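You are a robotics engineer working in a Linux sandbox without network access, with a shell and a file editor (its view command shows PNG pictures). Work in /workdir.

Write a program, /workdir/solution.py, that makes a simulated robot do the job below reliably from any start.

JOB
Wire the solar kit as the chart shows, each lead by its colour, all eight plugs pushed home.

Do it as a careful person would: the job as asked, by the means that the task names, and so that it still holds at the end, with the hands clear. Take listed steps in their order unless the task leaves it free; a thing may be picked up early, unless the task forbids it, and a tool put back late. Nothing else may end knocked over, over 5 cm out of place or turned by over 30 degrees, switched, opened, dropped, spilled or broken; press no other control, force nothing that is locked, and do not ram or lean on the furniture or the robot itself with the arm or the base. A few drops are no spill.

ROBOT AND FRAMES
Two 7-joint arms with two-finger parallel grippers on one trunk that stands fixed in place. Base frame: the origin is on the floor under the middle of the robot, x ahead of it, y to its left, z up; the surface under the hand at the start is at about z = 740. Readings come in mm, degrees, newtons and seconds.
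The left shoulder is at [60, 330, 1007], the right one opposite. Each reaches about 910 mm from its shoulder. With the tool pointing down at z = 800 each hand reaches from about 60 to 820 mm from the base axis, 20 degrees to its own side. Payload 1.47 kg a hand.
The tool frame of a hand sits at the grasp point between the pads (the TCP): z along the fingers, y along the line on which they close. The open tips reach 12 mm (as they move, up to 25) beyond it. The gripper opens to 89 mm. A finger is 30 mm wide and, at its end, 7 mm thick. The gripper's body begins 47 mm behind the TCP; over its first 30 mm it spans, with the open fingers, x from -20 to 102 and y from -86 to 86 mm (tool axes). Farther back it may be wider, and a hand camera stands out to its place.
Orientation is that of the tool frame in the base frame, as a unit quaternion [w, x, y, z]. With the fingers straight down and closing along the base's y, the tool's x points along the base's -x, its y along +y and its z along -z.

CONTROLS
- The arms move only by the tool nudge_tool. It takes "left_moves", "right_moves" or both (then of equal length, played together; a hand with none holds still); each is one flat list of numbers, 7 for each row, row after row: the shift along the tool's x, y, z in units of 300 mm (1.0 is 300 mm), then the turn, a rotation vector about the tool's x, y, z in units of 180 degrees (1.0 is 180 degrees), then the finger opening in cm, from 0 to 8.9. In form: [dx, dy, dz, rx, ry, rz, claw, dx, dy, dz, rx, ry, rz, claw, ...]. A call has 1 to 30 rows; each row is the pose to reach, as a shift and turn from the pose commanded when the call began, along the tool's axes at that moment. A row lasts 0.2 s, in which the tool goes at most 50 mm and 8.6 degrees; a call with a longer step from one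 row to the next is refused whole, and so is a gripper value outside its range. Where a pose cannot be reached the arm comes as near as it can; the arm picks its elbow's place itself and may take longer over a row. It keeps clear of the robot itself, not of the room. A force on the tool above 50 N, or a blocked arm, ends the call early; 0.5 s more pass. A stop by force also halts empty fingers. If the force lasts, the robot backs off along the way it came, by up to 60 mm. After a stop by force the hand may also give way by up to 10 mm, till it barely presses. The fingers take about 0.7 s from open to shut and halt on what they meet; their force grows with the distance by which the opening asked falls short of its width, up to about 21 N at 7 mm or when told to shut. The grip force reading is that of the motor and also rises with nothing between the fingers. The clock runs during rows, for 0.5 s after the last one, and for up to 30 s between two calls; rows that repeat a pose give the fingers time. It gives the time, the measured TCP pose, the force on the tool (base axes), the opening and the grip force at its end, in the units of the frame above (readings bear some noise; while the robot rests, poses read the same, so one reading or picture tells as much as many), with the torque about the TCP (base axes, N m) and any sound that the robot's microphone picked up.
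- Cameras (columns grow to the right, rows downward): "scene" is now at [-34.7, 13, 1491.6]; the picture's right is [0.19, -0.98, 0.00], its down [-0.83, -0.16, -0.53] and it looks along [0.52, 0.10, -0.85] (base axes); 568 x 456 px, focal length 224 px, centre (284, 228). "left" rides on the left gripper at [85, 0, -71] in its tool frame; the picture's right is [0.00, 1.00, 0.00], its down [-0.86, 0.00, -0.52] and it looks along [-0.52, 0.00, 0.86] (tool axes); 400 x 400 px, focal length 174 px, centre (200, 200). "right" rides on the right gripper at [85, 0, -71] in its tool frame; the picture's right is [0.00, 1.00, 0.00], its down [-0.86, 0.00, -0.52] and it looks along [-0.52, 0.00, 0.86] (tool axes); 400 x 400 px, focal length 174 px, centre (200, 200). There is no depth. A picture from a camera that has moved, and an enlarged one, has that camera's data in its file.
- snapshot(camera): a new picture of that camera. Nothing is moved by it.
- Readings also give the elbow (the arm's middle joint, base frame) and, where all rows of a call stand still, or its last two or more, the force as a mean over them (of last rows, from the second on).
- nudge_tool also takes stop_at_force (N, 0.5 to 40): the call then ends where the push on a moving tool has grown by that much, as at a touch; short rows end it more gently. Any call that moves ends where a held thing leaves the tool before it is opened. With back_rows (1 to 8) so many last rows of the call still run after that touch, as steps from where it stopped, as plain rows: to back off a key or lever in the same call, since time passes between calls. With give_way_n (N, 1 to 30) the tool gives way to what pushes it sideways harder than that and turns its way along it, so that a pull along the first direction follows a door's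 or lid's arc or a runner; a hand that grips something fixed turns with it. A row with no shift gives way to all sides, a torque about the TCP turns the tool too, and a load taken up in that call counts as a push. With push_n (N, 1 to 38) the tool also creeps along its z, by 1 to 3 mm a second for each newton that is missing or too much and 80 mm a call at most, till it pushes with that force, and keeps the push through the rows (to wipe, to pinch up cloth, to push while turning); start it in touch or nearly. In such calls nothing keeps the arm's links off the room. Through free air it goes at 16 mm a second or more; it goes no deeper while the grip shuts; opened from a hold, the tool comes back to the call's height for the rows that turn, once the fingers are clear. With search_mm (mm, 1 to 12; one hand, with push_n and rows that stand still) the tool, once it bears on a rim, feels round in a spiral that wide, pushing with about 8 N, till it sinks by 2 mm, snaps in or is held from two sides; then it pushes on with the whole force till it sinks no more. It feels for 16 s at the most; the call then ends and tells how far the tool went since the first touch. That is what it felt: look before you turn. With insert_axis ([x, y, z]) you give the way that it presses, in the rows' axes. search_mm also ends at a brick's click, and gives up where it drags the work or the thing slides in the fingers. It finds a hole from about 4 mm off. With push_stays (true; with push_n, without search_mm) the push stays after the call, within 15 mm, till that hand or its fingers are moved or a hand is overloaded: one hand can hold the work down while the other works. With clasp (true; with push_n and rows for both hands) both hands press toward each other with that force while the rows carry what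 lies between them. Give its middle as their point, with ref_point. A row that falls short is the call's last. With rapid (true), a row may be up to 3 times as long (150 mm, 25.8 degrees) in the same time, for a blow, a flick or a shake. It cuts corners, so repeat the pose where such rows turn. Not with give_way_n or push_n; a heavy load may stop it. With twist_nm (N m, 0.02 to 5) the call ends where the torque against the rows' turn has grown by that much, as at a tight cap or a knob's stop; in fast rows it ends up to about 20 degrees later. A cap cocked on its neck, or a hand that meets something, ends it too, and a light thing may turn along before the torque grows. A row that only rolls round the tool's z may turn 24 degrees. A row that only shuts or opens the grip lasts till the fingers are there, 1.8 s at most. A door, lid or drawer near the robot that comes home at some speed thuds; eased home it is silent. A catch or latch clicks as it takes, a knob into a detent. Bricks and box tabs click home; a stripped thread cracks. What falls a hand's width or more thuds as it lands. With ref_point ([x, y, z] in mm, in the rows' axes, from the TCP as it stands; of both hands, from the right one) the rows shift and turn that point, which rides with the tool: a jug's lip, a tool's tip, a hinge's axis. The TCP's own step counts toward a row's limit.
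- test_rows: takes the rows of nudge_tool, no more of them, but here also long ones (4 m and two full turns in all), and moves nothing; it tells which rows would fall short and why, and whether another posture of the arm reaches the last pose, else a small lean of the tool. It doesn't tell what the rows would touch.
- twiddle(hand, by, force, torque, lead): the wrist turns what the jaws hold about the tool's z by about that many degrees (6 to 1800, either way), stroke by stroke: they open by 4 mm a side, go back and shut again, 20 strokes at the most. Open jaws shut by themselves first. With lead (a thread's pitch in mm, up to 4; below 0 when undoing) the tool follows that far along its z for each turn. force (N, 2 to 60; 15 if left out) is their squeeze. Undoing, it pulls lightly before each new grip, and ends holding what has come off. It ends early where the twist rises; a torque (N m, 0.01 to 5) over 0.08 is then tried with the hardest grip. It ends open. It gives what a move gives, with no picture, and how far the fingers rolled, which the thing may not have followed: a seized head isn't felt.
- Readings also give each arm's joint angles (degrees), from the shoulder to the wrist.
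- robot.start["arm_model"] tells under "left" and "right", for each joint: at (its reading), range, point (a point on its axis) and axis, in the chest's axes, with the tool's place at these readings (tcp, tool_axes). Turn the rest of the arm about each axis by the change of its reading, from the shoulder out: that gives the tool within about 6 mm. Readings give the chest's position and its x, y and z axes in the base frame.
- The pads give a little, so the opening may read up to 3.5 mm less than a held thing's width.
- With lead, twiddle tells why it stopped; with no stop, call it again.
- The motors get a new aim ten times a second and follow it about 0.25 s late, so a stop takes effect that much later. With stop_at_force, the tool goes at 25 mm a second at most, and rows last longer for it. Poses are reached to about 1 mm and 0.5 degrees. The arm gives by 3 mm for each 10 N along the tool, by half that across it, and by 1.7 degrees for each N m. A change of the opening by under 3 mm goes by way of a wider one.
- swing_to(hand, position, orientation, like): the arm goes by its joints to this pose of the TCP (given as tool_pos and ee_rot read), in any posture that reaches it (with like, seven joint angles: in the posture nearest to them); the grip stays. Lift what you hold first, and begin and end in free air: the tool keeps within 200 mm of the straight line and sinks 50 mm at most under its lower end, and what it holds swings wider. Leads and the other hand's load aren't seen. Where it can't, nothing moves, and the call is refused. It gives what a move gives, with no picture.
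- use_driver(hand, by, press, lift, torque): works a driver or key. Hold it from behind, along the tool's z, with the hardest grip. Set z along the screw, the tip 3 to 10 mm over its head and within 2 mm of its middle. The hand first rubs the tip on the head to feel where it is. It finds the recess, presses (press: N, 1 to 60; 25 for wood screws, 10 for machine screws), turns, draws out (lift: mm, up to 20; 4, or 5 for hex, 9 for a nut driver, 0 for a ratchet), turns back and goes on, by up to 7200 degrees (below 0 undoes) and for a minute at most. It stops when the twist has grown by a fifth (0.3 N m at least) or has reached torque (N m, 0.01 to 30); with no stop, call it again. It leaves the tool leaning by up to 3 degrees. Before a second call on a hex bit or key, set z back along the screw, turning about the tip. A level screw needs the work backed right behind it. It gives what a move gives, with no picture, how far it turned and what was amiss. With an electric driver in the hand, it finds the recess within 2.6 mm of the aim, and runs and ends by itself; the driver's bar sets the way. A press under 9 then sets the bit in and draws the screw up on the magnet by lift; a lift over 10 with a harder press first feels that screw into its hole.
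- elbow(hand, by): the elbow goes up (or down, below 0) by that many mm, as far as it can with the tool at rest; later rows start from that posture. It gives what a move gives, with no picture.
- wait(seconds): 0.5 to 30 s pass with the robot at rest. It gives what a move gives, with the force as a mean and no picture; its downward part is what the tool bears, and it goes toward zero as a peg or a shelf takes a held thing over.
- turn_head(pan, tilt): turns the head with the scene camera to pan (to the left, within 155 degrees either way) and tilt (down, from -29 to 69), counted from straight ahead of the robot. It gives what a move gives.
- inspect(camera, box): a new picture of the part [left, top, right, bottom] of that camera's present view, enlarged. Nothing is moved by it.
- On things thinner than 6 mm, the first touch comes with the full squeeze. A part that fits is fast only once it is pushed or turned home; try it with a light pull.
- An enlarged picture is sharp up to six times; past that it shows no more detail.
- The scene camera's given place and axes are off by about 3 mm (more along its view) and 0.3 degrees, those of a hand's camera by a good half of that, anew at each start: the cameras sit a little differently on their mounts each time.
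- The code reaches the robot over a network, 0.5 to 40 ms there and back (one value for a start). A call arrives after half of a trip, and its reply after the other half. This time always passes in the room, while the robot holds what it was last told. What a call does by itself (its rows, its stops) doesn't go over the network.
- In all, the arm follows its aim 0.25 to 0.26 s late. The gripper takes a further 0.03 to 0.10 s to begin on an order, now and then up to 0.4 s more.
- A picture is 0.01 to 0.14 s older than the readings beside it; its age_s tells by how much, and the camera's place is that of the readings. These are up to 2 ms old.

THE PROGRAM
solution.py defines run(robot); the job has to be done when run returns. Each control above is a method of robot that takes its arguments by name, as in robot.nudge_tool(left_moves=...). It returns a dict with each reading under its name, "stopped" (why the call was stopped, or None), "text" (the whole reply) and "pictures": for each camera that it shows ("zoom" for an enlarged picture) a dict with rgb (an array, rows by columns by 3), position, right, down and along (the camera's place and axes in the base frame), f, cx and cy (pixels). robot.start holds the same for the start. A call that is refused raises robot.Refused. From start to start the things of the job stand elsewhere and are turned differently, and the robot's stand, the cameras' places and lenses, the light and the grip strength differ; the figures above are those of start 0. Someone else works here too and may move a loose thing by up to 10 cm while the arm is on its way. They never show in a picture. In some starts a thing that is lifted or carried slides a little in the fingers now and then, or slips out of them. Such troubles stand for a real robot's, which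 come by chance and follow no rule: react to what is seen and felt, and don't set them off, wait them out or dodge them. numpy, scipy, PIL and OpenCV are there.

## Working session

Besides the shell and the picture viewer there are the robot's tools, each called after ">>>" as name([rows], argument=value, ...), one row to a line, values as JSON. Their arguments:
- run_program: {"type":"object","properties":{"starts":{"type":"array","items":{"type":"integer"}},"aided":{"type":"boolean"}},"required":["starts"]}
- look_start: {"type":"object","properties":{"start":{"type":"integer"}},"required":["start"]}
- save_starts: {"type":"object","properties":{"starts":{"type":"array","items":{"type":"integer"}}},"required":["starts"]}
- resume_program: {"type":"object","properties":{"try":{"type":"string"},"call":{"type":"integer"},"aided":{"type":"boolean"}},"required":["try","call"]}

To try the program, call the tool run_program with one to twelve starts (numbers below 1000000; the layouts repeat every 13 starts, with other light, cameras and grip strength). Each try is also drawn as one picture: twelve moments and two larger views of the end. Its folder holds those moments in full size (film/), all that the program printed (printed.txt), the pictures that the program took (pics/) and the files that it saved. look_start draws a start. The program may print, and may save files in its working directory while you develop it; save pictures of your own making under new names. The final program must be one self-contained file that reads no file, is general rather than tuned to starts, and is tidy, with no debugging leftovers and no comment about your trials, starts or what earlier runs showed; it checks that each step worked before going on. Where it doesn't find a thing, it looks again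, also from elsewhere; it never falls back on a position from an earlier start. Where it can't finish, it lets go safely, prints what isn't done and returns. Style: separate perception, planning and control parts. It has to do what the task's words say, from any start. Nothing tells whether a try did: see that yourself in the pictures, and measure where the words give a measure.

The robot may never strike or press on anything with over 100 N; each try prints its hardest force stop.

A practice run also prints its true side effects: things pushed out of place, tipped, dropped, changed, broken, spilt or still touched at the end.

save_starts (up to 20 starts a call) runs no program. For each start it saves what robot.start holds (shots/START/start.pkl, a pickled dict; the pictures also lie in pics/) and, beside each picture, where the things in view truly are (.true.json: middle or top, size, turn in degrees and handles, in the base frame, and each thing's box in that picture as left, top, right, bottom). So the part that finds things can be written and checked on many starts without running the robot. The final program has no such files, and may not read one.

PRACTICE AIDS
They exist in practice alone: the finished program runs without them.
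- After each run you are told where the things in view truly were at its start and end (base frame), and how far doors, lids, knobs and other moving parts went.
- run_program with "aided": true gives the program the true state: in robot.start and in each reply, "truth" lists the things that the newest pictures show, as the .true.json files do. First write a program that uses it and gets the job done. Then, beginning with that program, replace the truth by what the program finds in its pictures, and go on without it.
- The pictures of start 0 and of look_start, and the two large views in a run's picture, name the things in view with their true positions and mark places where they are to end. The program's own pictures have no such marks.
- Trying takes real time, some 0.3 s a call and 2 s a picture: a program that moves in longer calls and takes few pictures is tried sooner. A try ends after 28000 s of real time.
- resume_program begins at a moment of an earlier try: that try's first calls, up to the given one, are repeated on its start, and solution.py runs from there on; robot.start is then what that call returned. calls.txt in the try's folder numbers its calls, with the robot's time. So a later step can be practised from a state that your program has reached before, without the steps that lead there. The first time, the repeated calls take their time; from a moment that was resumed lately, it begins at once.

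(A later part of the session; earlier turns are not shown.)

```bash
cd /workdir/dev; cat p3_control.py; cat dbg.py inj.py build.py ed.py mod.py
```

```text
# ======================================================================================
# Control
# ======================================================================================

ROW_SECONDS = 0.2
ROWS_PER_CALL = 30
MOST_ROW_TURN = 8.0
STEADYING_ROWS = 3
TRAVEL_SPEED = 225.0
CARRY_SPEED = 125.0
OPEN, SHUT = 22.0, 0.0
STOP_FORCE = 13.0
MOST_PUSH = 18.0

PARK_PLACES = {"left": (330.0, 430.0, 1020.0), "right": (330.0, -400.0, 1020.0)}
PARK_POSTURE = [55, -60, -45, 133, -40, 98, -155]


class Rig:
    """The robot with its newest readings."""

    def __init__(self, robot):
        self.robot = robot
        self.readings = dict(robot.start)

    def call(self, control, **arguments):
        try:
            reply = getattr(self.robot, control)(**arguments)
        except self.robot.Refused as refusal:
            raise Setback(f"{control} was refused: {refusal}") from refusal
        self.readings.update(reply)
        return reply

    def snapshot(self, camera):
        return View(self.call("snapshot", camera=camera)["pictures"][camera])

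    def zoom(self, camera, whole, points):
        """An enlarged view of the part of a camera's whole view that holds these points."""
        pixels = whole.project(np.asarray(points))
        low = np.clip(np.floor(pixels.min(axis=0)), 0, whole.size - 20)
        high = np.clip(np.ceil(pixels.max(axis=0)), low + 20, whole.size)
        box = [int(value) for value in (*low, *high)]
        return View(self.call("inspect", camera=camera, box=box)["pictures"]["zoom"])


class Hand:
    """One arm. `goal` is the pose last commanded, from which the rows of a move count."""

    def __init__(self, rig, side):
        self.rig, self.side = rig, side
        self.goal, self.opening = self.pose, min(self.width, 89.0)
        self.park_joints, self.parked = None, False
        self.camera = View(rig.readings["pictures"][side])
        self.camera_eye = self.pose.to_tool(self.camera.eye)
        self.camera_axes = self.camera.axes @ self.pose.rotation

    def reading(self, name):
        return np.array(self.rig.readings[f"{self.side}_{name}"], float)

    @property
    def pose(self):
        rotation = Rotation.from_quat(np.roll(self.reading("ee_rot"), -1))
        return Pose(self.reading("tool_pos"), rotation.as_matrix())

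    @property
    def force(self):
        return self.reading("ft_force")

    @property
    def width(self):
        return float(self.reading("width"))

    def look(self, point, radius):
        """An enlarged view, from this hand's camera, of what is within a radius of a point."""
        self.camera.eye = self.pose.to_base(self.camera_eye)
        self.camera.axes = self.camera_axes @ self.pose.rotation.T
        across = radius * self.camera.axes[:2]
        return self.rig.zoom(self.side, self.camera, point + np.vstack([across, -across]))

    def rows(self, poses):
        rows = [(*self.goal.to_tool(pose.position) / 300, *self.goal.turn_to(pose) / 180,
                 self.opening / 10) for pose in poses]
        return {f"{self.side}_moves": np.ravel(rows).tolist()}

    def can_follow(self, route):
        try:
            return "fall short" not in self.rig.call("test_rows", **self.rows(route))["text"]
        except Setback:
            return False

    def move(self, *route, speed=TRAVEL_SPEED, rest=0, touch=None):
        """Follows a route and rests for some rows at its end; returns the last reply's text.

        With `touch` (N) the move ends without complaint where it meets that force.
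        """
        poses, last = [], self.goal
        for pose in route:
            count = max(np.linalg.norm(pose.position - last.position) / (speed * ROW_SECONDS),
                        np.linalg.norm(last.turn_to(pose)) / MOST_ROW_TURN, 1)
            shares = np.linspace(0, 1, int(np.ceil(count)) + 1)[1:]
            poses += [last.toward(pose, share) for share in shares]
            last = pose
        poses += [last] * rest
        options = {"stop_at_force": touch} if touch else {}
        self.parked = False
        for first in range(0, len(poses), ROWS_PER_CALL):
            part = poses[first:first + ROWS_PER_CALL]
            reply = self.rig.call("nudge_tool", **self.rows(part), **options)
            self.goal = part[-1]
            if reply["stopped"] or "out of reach" in reply["text"]:
                self.goal = self.pose
                if touch and reply["stopped"]:
                    break
                raise Setback(f"the {self.side} hand stopped: {reply['stopped'] or 'out of reach'}")
        return reply["text"]

    def shift(self, vector, **options):
        return self.move(self.goal.moved(vector), **options)

    def settle(self, pose, tolerance=0.6):
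        """Takes out what the arm's measured position still differs from a pose nearby."""
        for _ in range(3):
            error = pose.position - self.pose.position
            if np.linalg.norm(error) < tolerance or self.force[2] > 3.5:
                return
            self.move(Pose(self.goal.position + error, pose.rotation), speed=30, rest=1)

    def lower(self, pose):
        """Goes the last short way down to a pose, and gives up at anything that is in the way."""
        near = pose.moved(2.5 * UP)
        self.move(Pose(self.goal.position + near.position - self.pose.position, pose.rotation),
                  touch=4)
        if self.pose.position[2] > near.position[2] + 2.5 or self.force[2] > 4:
            raise Setback("something is under the fingers")
        self.settle(pose)

    def set_fingers(self, opening):
        self.opening = opening
        self.move(self.goal, rest=1)

    def grip(self, least, most):
        self.set_fingers(SHUT)
        if not least < self.width < most:
            raise Setback(f"the fingers closed to {self.width:.1f} mm")

    def relax(self):
        """Lets go of the force that the arm is bent by."""
        self.move(self.pose, speed=15, rest=1)

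    def park(self):
        """Goes up and aside, out of the head camera's way, into the same posture each time."""
        if self.parked:
            return
        place = Pose(np.array(PARK_PLACES[self.side]), attitude(heading(0), 0))
        if self.park_joints is not None:
            self.opening = OPEN
            rise = np.clip(BENCH_Z + 130 - self.goal.position[2], 0, None)
            with suppress(Setback):
                self.move(self.goal.moved(rise * UP - 0.2 * rise * heading(0)), place)
        if (self.park_joints is None
                or np.abs(self.reading("joint angles") - self.park_joints).max() > 10):
            self.rig.call("swing_to", hand=self.side, position=place.position.tolist(),
                          orientation=[0, 0, 1, 0], like=PARK_POSTURE)
            self.goal, self.park_joints = self.pose, self.reading("joint angles")
        self.parked = True


def push_in(hand, held, mouth, inward, slide=2.5):
    """Feeds a held plug into a socket in small steps, up to its stop; True if it has snapped in.

    The arm bends under the push, so each step steers the tip back onto the socket's axis. The
    push also ends when the plug must have slid in the fingers by `slide`.
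    """
    left, snapped = left_of(inward), False
    for _ in range(30):
        miss = mouth - hand.pose.to_base(held.at(PLUG_TIP))
        depth, push = -miss @ inward, -hand.force @ inward
        if depth > PIN_LENGTH + slide or push > (STOP_FORCE if snapped else MOST_PUSH):
            break
        aside = 0.1 * hand.force @ left if depth > 2.5 else 0.7 * miss @ left
        rise = 0.7 * miss[2] + (0.3 if push > 2 else 0)
        if "snap" in hand.shift(1.5 * inward + aside * left + rise * UP, rest=1):
            hand.shift(1.0 * inward, rest=1)
            snapped = True
    return snapped


def pin_is_caught(hand, inward):
    """Whether the held plug's pin resists a small sideways move either way."""
    left, forces = left_of(inward), []
    for step in (2, -4, 2):
        hand.shift(step * left, rest=2)
        forces.append(hand.force @ left)
    return forces[1] - forces[0] > 4


# ======================================================================================
# The job
# ======================================================================================

HEAD_AIMS = ((7, 50), (7, 42), (0, 57), (30, 48), (-20, 48), (60, 45), (-50, 45))
MOST_ROUNDS = 50
MOST_SLIDE = 2.0
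GOOD_GAP, MOST_GAP = 0.7, 1.4


class Wiring:
    """The steps of the job, and what is known about the kit."""

    def __init__(self, robot):
        self.rig = Rig(robot)
        self.hands = {side: Hand(self.rig, side) for side in SIDES}
        self.head = self.kit = self.bench = None
        self.head_error = np.zeros(3)
        self.close_sightings, self.phantoms = [], []
        self.attempts, self.pinched = [], []

    def park(self, but=None):
        for hand in self.hands.values():
            if hand is not but:
                hand.park()

    # ---- Looking ----

    def head_zoom(self, kit, distances, lefts, heights):
        corners = [kit.place(*corner) for corner in product(distances, lefts, heights)]
        view = self.rig.zoom("scene", self.head, corners + self.head_error)
        view.eye = view.eye - self.head_error
        return view

    def study_kit(self):
        """Finds the sockets and gives each the colour that the chart asks for."""
        for (pan, tilt), extra in product(HEAD_AIMS, (0, 80)):
            self.rig.call("turn_head", pan=pan, tilt=tilt)
            self.head = self.rig.snapshot("scene")
            kit = find_kit(self.head)
            if kit is None:
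                continue
            views = [self.head_zoom(kit, [0], lefts, (0, 110))
                     for lefts in ((-120, 300 + extra), (-370 - extra, 40))]
            kit = find_kit(views[0]) or kit
            kit.sockets = find_sockets(views, kit)
            chart = self.head_zoom(kit, [-170], (-330 - extra, 170 + extra), (110, 430))
            colours = read_chart(chart, kit)
            if kit.sockets and colours:
                for socket in kit.sockets:
                    socket.colour = colours[socket.label]
                self.kit = kit
                return
        raise Setback("the sockets and the chart weren't found")

    def align_head(self):
        """Makes the head camera agree with a hand's camera, which is the more exact."""
        for socket, hand in product(self.kit.sockets[2:5], self.hands.values()):
            self.park(but=hand)
            if attempt(self.locate, hand, socket):
                self.head_error = at_height(socket.position - socket.seen_by[hand.side], 0)
                self.kit.shift(-self.head_error)
                return

    def survey(self):
        """Maps the bench and sees which sockets are filled."""
        kit = self.kit
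        views = [self.head_zoom(kit, (-40, 340), lefts, [0])
                 for lefts in ((-480, -140), (-160, 200), (180, 520))]
        self.bench = Bench(views, kit.place(175, 20, 0), kit.inward, (1000, 350))
        for socket in kit.sockets:
            socket.filled = shows_plug(views, socket.seated_plug(kit.inward))

    def tasks(self):
        """The tasks on the mapped bench, corrected by what the hands have seen from nearby."""
        plugs = [plug for colour in COLOURS for plug in self.bench.plugs(colour)
                 if not any(plug.is_near(phantom, 10) for phantom in self.phantoms)]
        for plug, sighting in product(plugs, self.close_sightings):
            if plug.is_near(sighting, 15) and plug.axis @ sighting.axis < -0.9:
                plug.axis = -plug.axis
        return open_tasks(plugs, self.kit)

    def search(self):
        """Looks for lying plugs with the hands' cameras; returns the tasks first found."""
        kit, self.phantoms = self.kit, []
        for left, distance in product((0, 200, -220, 350, -400), (200, 290)):
            middle = kit.place(distance - 50, left, 0)
            hand = self.hands[hands_for(middle, kit)[0]]
            pose = finger_pose(middle + 190 * UP, kit.inward, lean=LEAN + 10)
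            if hand.can_follow([pose]):
                hand.move(pose, rest=STEADYING_ROWS)
                self.bench = Bench([hand.look(middle, 190)], middle, kit.inward, (400, 300))
                hand.park()
                tasks = self.tasks()
                if tasks:
                    return tasks
        return []

    def locate(self, hand, socket):
        """An empty socket's mouth as this hand's camera sees it, from two or more sides."""
        views = []
        for left, height in ((50, 65), (-50, 65), (20, 90), (-25, 50)):
            if hand.side in socket.seen_by:
                break
            hand.move(socket_viewpoint(socket, self.kit, left, height), rest=STEADYING_ROWS)
            views.append(hand.look(socket.position, 40))
            mouth = triangulate_socket(views, socket.position, self.kit.inward)
            if mouth is not None:
                socket.seen_by[hand.side] = mouth
        if hand.side not in socket.seen_by:
            raise Setback(f"socket {socket.label} isn't seen clearly")
        return socket.seen_by[hand.side]

    def look_closely(self, hand, guess, viewpoint):
        """A hand's view of a lying plug, and the plug as it is seen there."""
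        hand.move(hand.goal.toward(viewpoint, 0.6).moved(15 * UP), viewpoint, rest=STEADYING_ROWS)
        view = hand.look(guess.centre, 55)
        for plug in Bench([view], guess.centre, self.kit.inward, (130, 130)).plugs(guess.colour):
            if plug.is_near(guess, 25):
                self.close_sightings = [plug]
                return view, plug
        self.phantoms.append(guess)
        raise Setback(f"the {guess.colour} plug isn't where it was")

    def look_into(self, hand, socket):
        """The plug in a socket, and how far it is from home."""
        seated = socket.seated_plug(self.kit.inward, hand.side)
        for left in (0, 30, -30):
            pose = socket_viewpoint(socket, self.kit, left, 40)
            rise = max(0, pose.position[2] - hand.goal.position[2])
            hand.move(hand.goal.moved(rise * UP), pose, rest=STEADYING_ROWS)
            found = measure_plugged_plug(seated, hand.look(seated.centre, 32))
            if found:
                return found
        raise Setback(f"the plug in socket {socket.label} isn't seen clearly")

    # ---- Plugging in ----

    def pick_up(self, hand, guess):
        """Measures a lying plug from two viewpoints and grips it; returns it in the tool frame."""
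        first, found = self.look_closely(hand, guess, hover_pose(grasp_pose(guess), self.kit))
        plug = measure_lying_plug(found, [first]) if found.axis @ guess.axis > 0.9 else None
        if plug is None:
            raise Setback(f"the {guess.colour} plug doesn't lie as it seemed to")
        hand.move(grasp_pose(plug).moved(20 * UP), speed=CARRY_SPEED, rest=STEADYING_ROWS)
        second = hand.look(plug.centre, 32)
        plug = measure_lying_plug(found, [first, second])
        if plug is None:
            raise Setback(f"the {guess.colour} plug has moved")
        if is_overlaid(second, plug) or not has_room(grasp_pose(plug), self.kit, margin=4):
            raise Setback(f"there is no room for the hand at the {guess.colour} plug")
        hand.lower(grasp_pose(plug))
        hand.grip(*PLUG_WIDTHS)
        return hand.pose.take(plug)

    def put_down(self, hand, task):
        """Lays the held plug on a clear spot nearby."""
        clear = hand.goal.moved(min(0, self.kit.distance(hand.goal.position) - 75) * self.kit.inward)
        pose = grasp_pose(free_spot(self.bench, task, self.kit, clear.position))
        high = Pose(at_height(clear.position, pose.position[2] + CARRY_HEIGHT), clear.rotation)
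        hand.move(clear, high, pose.moved(CARRY_HEIGHT * UP), pose.moved(15 * UP), speed=CARRY_SPEED)
        hand.move(pose.moved(2 * UP), touch=3)

    def feed(self, hand, held, socket):
        """Carries the held plug to its socket and pushes it in; True if it has snapped."""
        inward, mouth = self.kit.inward, socket.seen_by[hand.side]
        route = carry_route(hand.goal, held, mouth, self.kit)
        hand.move(*route, speed=CARRY_SPEED, rest=STEADYING_ROWS)
        expected = hand.pose.carry(held)
        seen = measure_held_plug(expected, hand.look(expected.centre, 30))
        if seen is None or abs(seen.at(PLUG_TIP) - expected.at(PLUG_TIP))[2] > MOST_SLIDE:
            raise Setback(f"the {held.colour} plug has slid in the fingers")
        held = hand.pose.take(seen)
        aim = aiming_pose(held, mouth - 3 * inward, inward)
        hand.move(aim, speed=40, rest=1)
        hand.settle(aim)
        snapped = push_in(hand, held, mouth, inward)
        hand.relax()
        if not snapped and not pin_is_caught(hand, inward):
            del socket.seen_by[hand.side]
            raise Setback(f"the {held.colour} plug missed socket {socket.label}")
        return snapped

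    def plug_in(self, hand, task):
        """Takes a plug to its socket and pushes it home."""
        self.locate(hand, task.socket)
        held = self.pick_up(hand, task.plug)
        try:
            snapped = self.feed(hand, held, task.socket)
        except Setback:
            if hand.width > PLUG_RADIUS:
                self.put_down(hand, task)
            raise
        hand.set_fingers(OPEN)
        if not snapped:
            self.secure(hand, task.socket)

    def secure(self, hand, socket):
        """Measures how deep a plug sits in its socket, and pushes it home from behind if need be.

        A plug that won't go home is pulled out, to be plugged in anew.
        """
        inward = self.kit.inward
        for pushes_left in (2, 1, 0):
            plug, gap = self.look_into(hand, socket)
            if gap < (GOOD_GAP if pushes_left == 2 else MOST_GAP):
                socket.checked = True
                return
            pose = sleeve_pose(plug).moved((0 if pushes_left else 20) * plug.axis)
            hand.move(pose.moved(20 * UP), speed=CARRY_SPEED)
            hand.lower(pose)
            hand.grip(1, PLUG_WIDTHS[1])
            if pushes_left:
                push_in(hand, hand.pose.take(plug), plug.at(PLUG_FRONT + gap), inward, slide=7)
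                hand.relax()
                hand.set_fingers(OPEN)
        other = self.kit.other_socket(socket)
        self.put_down(hand, Task(plug, socket, other.seated_plug(inward), other))
        raise Setback(f"the plug wouldn't go home in socket {socket.label}")

    # ---- Making room ----

    def make_room(self, hand, task):
        """Lifts a plug onto a clear spot or, if it can't be got at, drags it there by its cable."""
        _, plug = self.look_closely(hand, task.plug, overview_pose(task.plug, self.kit))
        for shift in shifts(self.bench, replace(task, plug=plug), self.kit, self.pinched):
            approach = [shift.grip.moved(70 * UP), shift.grip.moved(20 * UP)]
            if hand.can_follow([*approach, shift.grip, *shift.route]):
                self.pinched.append(shift.grip.position)
                hand.move(*approach)
                hand.lower(shift.grip)
                hand.grip(*shift.widths)
                hand.move(*shift.route, touch=4)
                hand.set_fingers(OPEN)
                return
        raise Setback(f"the {hand.side} hand can't get at the {plug.colour} plug")

    # ---- Choosing the next step ----

    def tries(self, plug, step):
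        """How often a step has been begun with a plug lying just here."""
        return sum(step == earlier and plug.is_near(place, 8) for earlier, place in self.attempts)

    def next_step(self, tasks):
        """The hand, the step and the task to go on with; what has failed before comes later."""
        kit, options = self.kit, []
        for task, cost in zip(tasks, order_costs(tasks, kit)):
            if has_room(grasp_pose(task.plug), kit):
                cost_here = cost + (0 if lies_free(self.bench, task.plug) else 3.5)
                options.append((cost_here + self.tries(task.plug, self.plug_in), self.plug_in, task,
                                hands_for(task.socket.position, kit), plugging_route(task, kit)))
            tries = self.tries(task.plug, self.make_room)
            options.append((cost + 1.5 + 0.7 * tries, self.make_room, task,
                            hands_for(task.plug.centre, kit)[::-1 if tries % 2 else 1],
                            [overview_pose(task.plug, kit)]))
        for _, step, task, sides, route in sorted(options, key=lambda option: option[0]):
            for side in sides:
                if self.hands[side].can_follow(route):
                    return self.hands[side], step, task
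        raise Setback("no loose plug can be reached")

    def work(self):
        """Looks at the bench and deals with one plug, or checks them all when none is left."""
        self.survey()
        if all(socket.filled for socket in self.kit.sockets):
            for socket in self.unfinished():
                side = next(iter(socket.seen_by), hands_for(socket.position, self.kit)[0])
                self.use(self.hands[side], self.secure, socket)
            return
        tasks = self.tasks() or self.search()
        if not tasks:
            raise Setback("no loose plug is seen")
        hand, step, task = self.next_step(tasks)
        for socket in self.kit.sockets:
            socket.checked = False
        self.attempts.append((step, task.plug))
        self.use(hand, step, task)

    def use(self, hand, step, subject):
        """Does a step with one hand, the other out of its way; after a setback it lets go."""
        self.park(but=hand)
        hand.opening = OPEN
        if not attempt(step, hand, subject) and hand.width < OPEN - 2:
            hand.set_fingers(OPEN)

    def unfinished(self):
        return [socket for socket in self.kit.sockets if not (socket.filled and socket.checked)]


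def attempt(step, *arguments):
    """Does a step; False, with the reason printed, if it didn't work out."""
    try:
        step(*arguments)
    except Setback as setback:
        print(f"Setback: {setback}.")
        return False
    return True


def run(robot):
    wiring = Wiring(robot)
    attempt(wiring.park)
    if not attempt(wiring.study_kit):
        print("Not done: nothing is wired.")
        return
    attempt(wiring.align_head)
    attempt(wiring.park)
    for _ in range(MOST_ROUNDS):
        attempt(wiring.work)
        attempt(wiring.park)
        if not wiring.unfinished():
            print("All eight plugs are home.")
            return
    for socket in wiring.unfinished():
        fault = "isn't known to be home" if socket.filled else "is missing"
        print(f"Not done: the {socket.colour} plug in socket {socket.label} {fault}.")


# ---- DEBUG ----
import functools as _ft, traceback as _tb, json as _json
np.set_printoptions(precision=1, suppress=True, linewidth=250)
_LOG = open('log.txt', 'w'); _N = [0]
def _log(*a):
    _LOG.write(' '.join(str(x) for x in a) + '\n'); _LOG.flush()
def _fmt(v):
    if isinstance(v, Plug): return 'Plug(%s %s yaw %.1f pitch %.1f)' % (v.colour, v.centre, yaw_of(v.axis), np.degrees(np.arcsin(v.axis[2])))
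    if isinstance(v, Task): return 'Task(%s -> %s)' % (_fmt(v.plug), v.socket.label)
    if isinstance(v, Socket): return 'Socket(%s %s %s)' % (v.label, v.position, v.seen_by)
    if isinstance(v, Hand): return v.side
    if isinstance(v, Pose): return 'Pose(%s)' % v.position
    if isinstance(v, (list, tuple)): return '[' + ', '.join(_fmt(x) for x in v) + ']'
    if isinstance(v, (float, np.floating)): return '%.3f' % v
    if isinstance(v, (np.ndarray, bool, np.bool_, int, str, type(None))): return str(v)
    return '.'
def _trace(f, enter=False):
    @_ft.wraps(f)
    def g(*a, **k):
        if enter: _log('>>', f.__name__, _fmt(a))
        try: r = f(*a, **k)
        except Setback as e:
            _log('!!', f.__name__, e); raise
        if not enter: _log('  =', f.__name__, _fmt(a), '->', _fmt(r))
        return r
    return g
for _n in 'fit_plug measure_lying_plug measure_held_plug measure_plugged_plug triangulate_socket free_spot push_in pin_is_caught'.split():
    if _n != 'crowding' and _n != 'clears_devices': globals()[_n] = _trace(globals()[_n])
_can = lies_free
def lies_free(b, p):
    r = _can(b, p)
    if not r: _log('  = no room', _fmt(p))
    return r
_sh = shifts
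def shifts(*a):
    r = _sh(*a); _log('  = shifts', len(r), ' | '.join('%.0f %s %s->%s' % (s.cost, 'lift' if s.widths is PLUG_WIDTHS else 'tow', s.grip.position[:2], s.route[-1].position[:2]) for s in r[:3])); return r
_oc = order_costs
def order_costs(t, k):
    r = _oc(t, k); _log('  = order', ' '.join('%s:%.1f' % (x.socket.label, c) for x, c in zip(t, r))); return r
for _n in 'plug_in secure make_room put_down search work'.split():
    setattr(Wiring, _n, _trace(getattr(Wiring, _n), True))
_survey = Wiring.survey
def _s(self):
    _survey(self); _log('  filled', ' '.join(s.label for s in self.kit.sockets if s.filled))
Wiring.survey = _s
_call = Rig.call
def _c(self, control, **a):
    r = _call(self, control, **a); _N[0] += 1
    side = a.get('hand') or next((s for s in SIDES if s + '_moves' in a), None)
    if control == 'test_rows': _log('#%d test' % _N[0], side, r['text'][:200].replace('\n', ' '))
    elif side:
        extra = [l for l in r['text'].split('\n') if not l.startswith(('left_', 'right_', 'clock', 'chest', 'head')) and 'joints allow' not in l]
        _log('#%d' % _N[0], control[:5], side[0], 't%.1f' % r['clock'], 'n%d' % (len(a.get(side + '_moves', [])) // 7), np.array(r[side + '_tool_pos']), 'F', np.array(r[side + '_ft_force']), 'w', r[side + '_width'], r[side + '_grasp_force'], 'J', np.round(r[side + '_joint angles']).astype(int), r['stopped'] or '', extra or '')
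    else:
        _log('#%d' % _N[0], control, a.get('camera', ''))
        if r.get('truth'):
            _log('      truth', '; '.join('%s %s y%s t%s' % (t['name'][:1], t['centre'], t['yaw'] + 90, t.get('tilt')) for t in r['truth'] if 'plug' in t['name']))
    return r
Rig.call = _c
_run = run
def run(robot):
    try: _run(robot)
    except Exception:
        _log(_tb.format_exc()); raise
    print('clock', robot.wait(seconds=0.5)['clock'])


# ---- FAULT INJECTION (dev only) ----
import random as _r
_rng = _r.Random()
_F = {'weak': 0.3, 'drop': 0.2, 'slide': 0.2, 'repush': 0.5}
_feed = Wiring.feed
def _feed2(self, hand, held, socket):
    x = _rng.random()
    if x < _F['weak']:
        _log('INJECT weak'); hand.set_fingers(8.5)
    elif x < _F['weak'] + _F['drop']:
        route = carry_route(hand.goal, held, socket.seen_by[hand.side], self.kit)
        k = _rng.random()
        _log('INJECT drop', k)
        hand.move(route[0], route[0].toward(route[1], min(1, 1.3 * k)), speed=CARRY_SPEED)
        hand.set_fingers(OPEN)
        raise Setback('injected drop')
    elif x < _F['weak'] + _F['drop'] + _F['slide']:
        d = np.array([_rng.uniform(-5, 5), 0, _rng.uniform(-4, 4)]); a = _rng.uniform(-10, 10)
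        _log('INJECT slide', d, a)
        R = Rotation.from_euler('y', a, degrees=True).as_matrix()
        held = Plug(held.colour, held.centre + d, R @ held.axis)
    return _feed(self, hand, held, socket)
Wiring.feed = _feed2
_sec = Wiring.secure
def _sec2(self, hand, socket):
    global GOOD_GAP
    GOOD_GAP = -9 if _rng.random() < _F['repush'] else 0.7
    return _sec(self, hand, socket)
Wiring.secure = _sec2
_init = Wiring.__init__
def _init2(self, robot):
    _init(self, robot); _rng.seed(int(abs(robot.start['left_tool_pos'][0] * 1000 + robot.start['pictures']['scene']['rgb'].sum())))
Wiring.__init__ = _init2
import glob,sys,os
d=os.path.dirname(os.path.abspath(__file__))
s='\n\n\n'.join(open(f).read().strip('\n') for f in sorted(glob.glob(d+'/p[0-9]_*.py')))+'\n'
for x in sys.argv[1:]: s+=open(d+'/'+x+'.py').read()
compile(s,'solution.py','exec')
open(d+'/../solution.py','w').write(s)
print(len(s.split('\n')),'lines')
def sub(f,a,b):
    s=open(f).read(); assert s.count(a)==1,(f,a,s.count(a))
    open(f,'w').write(s.replace(a,b))
def between(f,a,b,new):
    s=open(f).read(); assert s.count(a)==1,(f,a,s.count(a)); i=s.index(a); j=s.index(b,i) if b else len(s)
    open(f,'w').write(s[:i]+new+s[j:])
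P0,P1,P2,P3='p0_head.py','p1_perception.py','p2_planning.py','p3_control.py'
import glob as _g,os as _o
_d=_o.path.dirname(_o.path.abspath(__file__))
for _f in sorted(_g.glob(_d+'/p[0-9]_*.py')): exec(compile(open(_f).read(),_f,'exec'))
from util import load,sheet,glob,json,picmap
np.set_printoptions(precision=1,suppress=True,linewidth=200)
def V(p): return View(load(p))
PAL=np.array([(255,0,0),(255,255,255),(0,80,255),(255,160,0),(0,70,40),(60,60,60)],np.uint8)
```

```bash
cd /workdir/dev; sed -n 270,290p p1_perception.py; cat t18.py t14.py t15.py heads.py sm.py lg.sh sh2.py util.py; ls ../ ; ls ../tries 2>/dev/null | tail -30
```

```text
        forgiving = slack * np.sign(miss) * np.sqrt(np.log1p((miss / slack) ** 2))
        return np.concatenate([forgiving, 0.3 * parameters])

    parameters = np.zeros(count)
    for reach in reaches:
        targets = []
        for view, image in pictures:
            points, outside = outline(parameters, view)
            pixels, scale = view.project(points), view.pixels_per_mm(points.mean(axis=0))
            normals = unit(view.project(outside) - pixels)
            offsets, strengths = edges_near(image, pixels, normals, reach * scale)
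            usable = (strengths > 2) & (view.margin(points) > reach * scale + 3)
            targets.append((view, pixels + offsets[:, None] * normals, normals, scale, usable))
        parameters = least_squares(residuals, parameters, args=(targets, reach / 5), max_nfev=20).x
    on_edge = [target[-1] & (np.abs(miss) < max(0.4, 0.6 / target[3]))
               for miss, target in zip(misses(parameters, targets), targets)]
    return parameters, on_edge


def disc_centre(view, guess, inward, degrees=360):
    """A socket's centre in the plane of a guess, from the top of its rim; None if unclear."""
from t14 import *
import pickle,os
# cache of seated-plug samples (first & last surveys) for tuning the tints
out=[]
for d in sorted(glob.glob('../runs/01[013]_*')):
    run=d.split('/')[-1]; m=picmap(run); L=open(d+'/log.txt').read()
    ks=[int(x) for x in re.findall(r'>> work.*\n#(\d+) inspect',L)]
    kit=scene(run,ks[0])[0]
    for k,full in ((ks[0],False),(ks[-1],True)):
        views=[V(m[k+j]) for j in range(3)]
        for s in kit.sockets:
            p=s.seated_plug(kit.inward); view=max(views,key=lambda v:v.margin(p.centre))
            pts=p.centre+np.array([zone((a,a+6),(-3,3),1.5) for a in (-10,0,10)])@(p.axis,left_of(p.axis))
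            out.append((run,s.label,s.colour,full,interpolate(view.rgb,view.project(pts))/mat_colour(view.rgb)))
pickle.dump(out,open('seated.pkl','wb'))
np.set_printoptions(precision=2)
for lab,full in (('3',True),('3',False),('SOLAR',True),('1',True),('2',True),('A',True)):
    t=np.vstack([o[4][:2].reshape(-1,3) for o in out if o[1]==lab and o[3]==full]);f=np.log(t+0.05)
    print(lab,full,np.median(t,0),'r-g',np.percentile(f[:,0]-f[:,1],[2,10,50,90,98]),'b-g',np.percentile(f[:,2]-f[:,1],[2,10,50,90,98]))
# offline: pinch plans on recorded surveys.  usage: t14.py RUN n n RUN n ...
from mod import *
import sys,re,time
def scene(run,k):
    m=picmap(run); ns=sorted(m)
    L=open(f'../runs/{run}/log.txt').read()
    first=int(re.search(r'>> work.*\n#(\d+)',L)[1])
    heads=[n for n in ns if n<first and f'#{n} inspect scene' in L][-3:]
    a,b,chart=[V(m[n]) for n in heads]
    kit=find_kit(a); kit.sockets=find_sockets([a,b],kit); w=read_chart(chart,kit)
    for s in kit.sockets: s.colour=w[s.label]
    views=[V(m[k+j]) for j in range(3)]
    B=Bench(views,kit.place(175,20,0),kit.inward,(1000,350))
    for s in kit.sockets: s.filled=shows_plug(views,s.seated_plug(kit.inward))
    return kit,B,open_tasks([p for c in COLOURS for p in B.plugs(c)],kit)
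if __name__=='__main__':
  ims=[]
  for a in sys.argv[1:]:
    if '_' in a: run=a;continue
    kit,B,T=scene(run,int(a))
    im=B.rgb.astype(np.uint8).copy(); c=lambda p:tuple(int(v) for v in B.cells(p))
    for t in T:
        if has_room(grasp_pose(t.plug),kit) and lies_free(B,t.plug): cv2.circle(im,c(t.plug.centre),14,(0,255,0),1);continue
        t0=time.time();S=shifts(B,t,kit,[])
        for p in B.follow_cable(t.plug,240): cv2.circle(im,c(p),1,(0,0,0),-1)
        for s,col in zip([next((s for s in S if s.widths is w),None) for w in (PLUG_WIDTHS,CABLE_WIDTHS)],((255,255,0),(255,0,255))):
            if s is None: continue
            for sg in (1,-1): cv2.line(im,c(s.grip.to_base(np.array([15,sg*14,0]))),c(s.grip.to_base(np.array([-15,sg*14,0]))),col,3)
            cv2.arrowedLine(im,c(s.grip.position),c(s.route[-1].position),col,1,tipLength=0.1)
            cv2.putText(im,'%.0f'%s.cost,c(s.route[-1].position),0,0.5,col,1)
    im=im[:,220:820].copy(); cv2.putText(im,run[-6:]+' #'+a,(4,340),0,0.6,(255,255,0),2); ims.append(im)
  sheet(ims,'../v.png',3)
from mod import *
import re
R={'lying':[],'held':[]}
def foreign(v,p,along,half):
    pts=p.centre+zone(along,(-half,half),0.5)@np.array([p.axis,left_of(p.axis)])
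    px=v.project(pts[None])
    c=classify(interpolate(cv2.blur(v.rgb,(5,5)),px),mat_colour(v.rgb))[0]
    return float(((c<MAT)&(c!=COLOURS.index(p.colour))).mean())
for d in sorted(glob.glob('../runs/01[013]_*')):
    run=d.split('/')[-1]; m=picmap(run); n=None
    for l in open(d+'/log.txt'):
        g=re.match(r'#(\d+) inspect',l)
        if g:n=int(g[1])
        g=re.match(r'  = measure_lying_plug .*\[\., \.\]\] -> Plug\((\w+) \[(.*)\] yaw (\S+) pitch (\S+)\)',l);k='lying'
        if not g: g=re.match(r'  = measure_held_plug .* -> Plug\((\w+) \[(.*)\] yaw (\S+) pitch (\S+)\)',l);k='held'
        if not g: continue
        p=Plug(g[1],np.array(g[2].split(),float),heading(float(g[3]))); v=V(m[n])
        R[k].append((round(foreign(v,p,(-14,19),3.5),3),run,n,p.colour))
ims=[]
for k,res in R.items():
  res.sort(reverse=True);print(k,len(res),[r[0] for r in res[:30]])
  for r in res[:8]:
    im=cv2.resize(cv2.imread(picmap(r[1])[r[2]]),(220,220),interpolation=cv2.INTER_AREA);cv2.putText(im,'%s %s %.2f'%(r[1][2:],r[2],r[0]),(4,18),0,0.5,(0,255,255),2);ims.append(im)
sheet(ims,'../v.png',8,bgr=True)
import sys,re
from util import *
run=sys.argv[1];a,b=int(sys.argv[2]),int(sys.argv[3]);m=picmap(run);L=open(f'../runs/{run}/log.txt').read().split('\n');ims=[];FX=640 if int(run.split('start')[1])%13 in (1,7) else 540
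for i,l in enumerate(L):
    g=re.match(r'#(\d+) inspect scene',l)
    if g and a<=int(g[1])<=b and L[i-1].startswith('>> work'):
        import mod
        k=int(g[1]);B=mod.Sheet([mod.V(m[k+j]) for j in range(3)],np.array([FX+60,560,745.]),np.array([0,-1.,0]),np.array([-1.,0,0]),(960,400),1.6)
        im=B.rgb.astype(np.uint8)[:,:,::-1].copy()
        nx=next((x for x in L[i:] if x.startswith('>> ')),'')
        t=re.search(r'>> (\w+) \[\., (\w+), Task\(Plug\((\w+).*-> (\w+)',nx)
        cv2.putText(im,g[1]+' '+(' '.join(t.groups()) if t else ''),(4,18),0,0.6,(0,255,255),2);ims.append(im)
sheet(ims,'../v.png',3,bgr=True)
# summary of runs: steps and setbacks
import sys,re,glob
for run in sys.argv[1:]:
  for d in sorted(glob.glob(f'../runs/{run}*/'),key=lambda d:int(re.findall(r'\d+',d)[-1])):
    L=open(d+'log.txt').read().split('\n');out=[];n=0;t=0
    for l in L:
        g=re.match(r'#(\d+)',l)
        if g:
            n=g[1];h=re.search(r' t(\d+)\.',l)
            if h:t=h[1]
        g=re.match(r'>> (plug_in|make_room) \[\., (\w)\w+, Task\(Plug\((\w).*-> (\w)',l)
        if g: out.append(('' if g[1]=='plug_in' else 'MOVE%s:'%n)+g[3]+g[4])
        if l.startswith('!! ') and not l.startswith('!! put_down') and 'injected' not in l: out.append('[#%s %s]'%(n,l.split(' ',2)[2]))
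        if l.startswith('  = push_in') and l.endswith('False'): out.append('[#%s nosnap]'%n)
        if l.startswith('INJECT'): out.append('<%s %s>'%(l.split()[1],n))
        if l.startswith('>> search'): out.append('SEARCH')
        if l.startswith('Traceback'): out.append('EXC')
    gaps=re.findall(r'= measure_plugged_plug .*, (\S+)\]$','\n'.join(L),re.M)
    print(d.split('/')[-2],'t'+str(t),' '.join(out),'| gaps',' '.join('%.1f'%float(g) for g in gaps))
#!/bin/bash
# lg.sh run from to : compact log between call numbers
awk -v a=$2 -v b=$3 '/^#/{n=substr($1,2)+0} n>=a&&n<=b' /workdir/runs/$1/log.txt | grep -v "^      truth\|fit_plug\|triangulate_socket \[\[\.\]" | sed 's/ J \[[^]]*\]//; s/Plug//g; s/  */ /g; s/\[\., \.\], \.//; s/\[\.\], \.//' | cut -c1-${4:-200}
import sys
from util import *
ims=[];S=int(sys.argv[2])
for a in sys.argv[3:]:
    if '_' in a: run=a;continue
    im=cv2.imread(picmap(run)[int(a)])
    im=cv2.resize(im,(int(im.shape[1]*S/im.shape[0]),S),interpolation=cv2.INTER_AREA if S<im.shape[0] else cv2.INTER_CUBIC)
    cv2.putText(im,run[-2:]+' #'+a,(4,18),0,0.6,(0,255,255),2);ims.append(im)
sheet(ims,'../v.png',int(sys.argv[1]),bgr=True)
import json,cv2,numpy as np,glob
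def load(p):
    p=p.replace('.png','').replace('.json','')
    d=json.load(open(p+'.json'))
    d={k:(np.array(v,float) if isinstance(v,list) else v) for k,v in d.items()}
    d['rgb']=cv2.imread(p+'.png')[:,:,::-1].copy()
    return d
def ray(c,u,v):
    d=c['along']+(u-c['cx'])/c['f']*c['right']+(v-c['cy'])/c['f']*c['down']
    return d/np.linalg.norm(d)
def onz(c,u,v,z):
    d=ray(c,u,v); return c['position']+d*(z-c['position'][2])/d[2]
def onx(c,u,v,x):
    d=ray(c,u,v); return c['position']+d*(x-c['position'][0])/d[0]
def proj(c,p):
    q=np.asarray(p,float)-c['position']; z=q@c['along']
    return np.stack([c['cx']+c['f']*(q@c['right'])/z,c['cy']+c['f']*(q@c['down'])/z],-1)
def tri(obs):
    A=np.zeros((3,3));b=np.zeros(3)
    for c,u,v in obs:
        d=ray(c,u,v);M=np.eye(3)-np.outer(d,d);A+=M;b+=M@c['position']
    p=np.linalg.solve(A,b)
    return p,[np.linalg.norm(np.cross(p-c['position'],ray(c,u,v))) for c,u,v in obs]
def sheet(ims,out,cols=4,size=None,bgr=False):
    ims=[cv2.imread(i) if isinstance(i,str) else (i if bgr else i[:,:,::-1]) for i in ims]
    if size: ims=[cv2.resize(i,(int(i.shape[1]*size/i.shape[0]),size),interpolation=cv2.INTER_AREA) for i in ims]
    H=max(i.shape[0] for i in ims);W=max(i.shape[1] for i in ims)
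    rows=-(-len(ims)//cols)
    g=np.zeros((rows*H,cols*W,3),np.uint8)
    for k,i in enumerate(ims):
        r,c=divmod(k,cols); g[r*H:r*H+i.shape[0],c*W:c*W+i.shape[1]]=i
    cv2.imwrite(out,g)
def picmap(run):
    import re
    ns=[int(m) for m in re.findall(r'^#(\d+) (?:inspect|snapshot)',open(f'/workdir/runs/{run}/log.txt').read(),re.M)]
    fs=sorted([f for f in glob.glob(f'/workdir/runs/{run}/pics/*.png') if '/000_' not in f],key=lambda f:int(f.split('/')[-1].split('_')[0]))
    return dict(zip(ns,fs))
dev
pics
runs
shots
solution.py
start0
v.png
v0.png
v1.png
v2.png
```

```bash
cd /workdir/dev; sed -i 's/01\[013\]_\*/01[13]_*/' t18.py; python t18.py; ls ../runs | tr '\n' ' '
```

```text
3 True [3.35 1.04 0.35] r-g [0.68 1.02 1.17 1.24 1.33] b-g [-2.15 -1.73 -0.99 -0.75 -0.61]
3 False [1.97 0.99 0.11] r-g [0.62 0.64 0.67 0.7  0.72] b-g [-2.43 -2.06 -1.83 -1.62 -1.44]
SOLAR True [2.71 0.48 0.46] r-g [1.48 1.58 1.67 1.79 2.05] b-g [-0.16 -0.09 -0.03  0.02  0.05]
1 True [3.41 1.83 2.03] r-g [0.57 0.59 0.62 0.65 0.67] b-g [-1.91  0.07  0.1   0.12  0.15]
2 True [0.82 0.76 1.6 ] r-g [-0.32 -0.02  0.07  0.15  0.68] b-g [-1.91  0.67  0.72  0.77  0.89]
A True [2.88 0.93 0.37] r-g [0.95 1.03 1.14 1.2  1.31] b-g [-1.54 -1.   -0.85 -0.67 -0.57]
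002_start0 003_start0 004_start0 005_start0 006_start0 007_start0 008_start14 008_start15 008_start16 008_start17 008_start18 008_start19 008_start20 008_start21 008_start22 008_start23 008_start24 008_start25 009_start14 009_start17 010_start14 010_start15 010_start16 010_start17 010_start18 010_start19 010_start20 010_start21 010_start22 010_start23 010_start24 010_start25 011_start0 011_start1 011_start10 011_start2 011_start3 011_start4 011_start5 011_start7 011_start8 011_start9 012_start0 013_start26 013_start27 013_start28 013_start29 013_start30 013_start31 013_start32 013_start33 013_start34 013_start35 013_start36 013_start37 
```

```bash
cd /workdir/dev; python heads.py 013_start26 0 2000 && python sm.py 013
```

```text
013_start26 t739 w1 oA o3 rP rS bC wB [#277 nosnap] [#283 the white plug missed socket B] b2 wB MOVE370:bC [#372 the right hand can't get at the blue plug] MOVE377:o3 [#379 the right hand can't get at the orange plug] MOVE384:bC [#386 the left hand can't get at the blue plug] MOVE391:o3 [#393 the left hand can't get at the orange plug] MOVE398:bC [#400 the right hand can't get at the blue plug] MOVE405:o3 [#407 the right hand can't get at the orange plug] MOVE412:bC [#414 the left hand can't get at the blue plug] MOVE419:o3 [#421 the left hand can't get at the orange plug] MOVE426:bC [#428 the right hand can't get at the blue plug] MOVE433:o3 [#435 the right hand can't get at the orange plug] MOVE440:bC [#442 the left hand can't get at the blue plug] MOVE447:o3 [#449 the left hand can't get at the orange plug] MOVE454:bC [#456 the right hand can't get at the blue plug] MOVE461:o3 [#463 the right hand can't get at the orange plug] MOVE468:bC [#470 the left hand can't get at the blue plug] MOVE475:o3 [#477 the left hand can't get at the orange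 plug] MOVE482:bC [#484 the right hand can't get at the blue plug] MOVE489:o3 [#491 the right hand can't get at the orange plug] MOVE496:bC [#498 the left hand can't get at the blue plug] MOVE503:o3 [#505 the left hand can't get at the orange plug] MOVE510:bC [#512 the right hand can't get at the blue plug] MOVE517:o3 [#519 the right hand can't get at the orange plug] MOVE524:bC [#526 the left hand can't get at the blue plug] MOVE531:o3 [#533 the left hand can't get at the orange plug] MOVE538:bC [#540 the right hand can't get at the blue plug] MOVE545:o3 [#547 the right hand can't get at the orange plug] MOVE552:bC [#554 the left hand can't get at the blue plug] MOVE559:o3 [#561 the left hand can't get at the orange plug] MOVE566:bC [#568 the right hand can't get at the blue plug] MOVE573:o3 [#575 the right hand can't get at the orange plug] MOVE580:bC MOVE595:bC MOVE610:o3 [#612 the left hand can't get at the orange plug] MOVE617:bC [#619 the right hand can't get at the blue plug] MOVE624:o3 [#626 the right hand can't get at the orange plug] MOVE631:bC MOVE648:o3 [#650 the left hand can't get at the orange plug] MOVE655:bC [#657 the right hand can't get at the blue plug] MOVE662:o3 [#664 the right hand can't get at the orange plug] MOVE669:bC MOVE685:bC [#687 the right hand can't get at the blue plug] | gaps 
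013_start27 t424 o3 bC w1 oA wB [#173 the right hand stopped: out of reach] b2 rP rS MOVE296:wB MOVE310:wB wB [#381 nosnap] | gaps 0.1 0.0 0.9 -0.4 -0.4 -0.2 -0.1 0.2 -0.3
013_start28 t389 wB b2 rP bC w1 oA MOVE242:rS rS MOVE294:o3 o3 | gaps 0.1 -0.1 -0.3 -0.3 -0.3 -0.3 0.2 -0.4
013_start29 t352 wB b2 oA bC w1 rS rP o3 | gaps 0.1 -0.3 -0.6 -0.1 -0.3 -0.2 0.0 -0.3
013_start30 t386 w1 o3 oA wB rS rP MOVE238:bC b2 MOVE291:bC bC | gaps 0.4 -0.0 -0.3 -0.3 -0.3 -0.2 0.1 -0.2
013_start31 t364 w1 b2 o3 bC wB oA rS rP | gaps 0.2 -0.1 -0.3 -0.3 -0.4 -0.3 0.1 -0.4
013_start32 t376 w1 rP b2 o3 bC oA wB MOVE276:rS rS | gaps 0.1 -0.1 -0.0 -0.3 -0.3 -0.3 -0.2 -0.3
013_start33 t349 rP rS w1 b2 o3 wB bC oA | gaps 0.1 -0.1 -0.2 -0.3 -0.4 -0.4 -0.0 -0.2
013_start34 t453 o3 oA wB w1 rP rS MOVE237:bC bC MOVE292:b2 MOVE308:b2 MOVE323:b2 b2 [#392 nosnap] | gaps 0.0 -0.2 0.7 -0.3 -0.0 -0.4 -0.3 0.5 0.0
013_start35 t741 b2 bC w1 oA o3 rS rP MOVE278:wB MOVE292:wB MOVE309:wB MOVE323:wB MOVE338:wB MOVE353:wB MOVE369:wB [#378 the fingers closed to 6.8 mm] MOVE385:wB MOVE401:wB MOVE417:wB MOVE431:wB MOVE448:wB MOVE462:wB [#467 something is under the fingers] MOVE472:wB MOVE488:wB [#497 the fingers closed to 6.3 mm] MOVE503:wB [#512 the fingers closed to 11.6 mm] MOVE519:wB MOVE534:rS rS MOVE589:wB wB [#665 nosnap] | gaps 0.1 -0.2 1.9 0.6 -0.3 -0.3 -0.3 0.1 -0.2
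013_start36 t437 w1 oA o3 bC rP rS b2 MOVE278:wB [#285 the fingers closed to 7.0 mm] MOVE292:wB MOVE308:wB wB [#388 nosnap] | gaps 0.1 0.1 -0.4 -0.3 -0.2 1.1 0.6 -0.0 -0.3
013_start37 t351 w1 b2 o3 bC wB rS rP oA | gaps -0.1 -0.1 -0.4 -0.4 -0.4 -0.4 0.3 -0.4
```

View /workdir/v.png

```text
read_image /workdir/v.png failed: ret.returncode=1, ret.stderr=b'convert: the picture is 1800x4250 pixels; each side may be at most 4096\n'
```

```bash
cd /workdir/dev; python heads.py 013_start26 0 400
```

```text
(no output)
```

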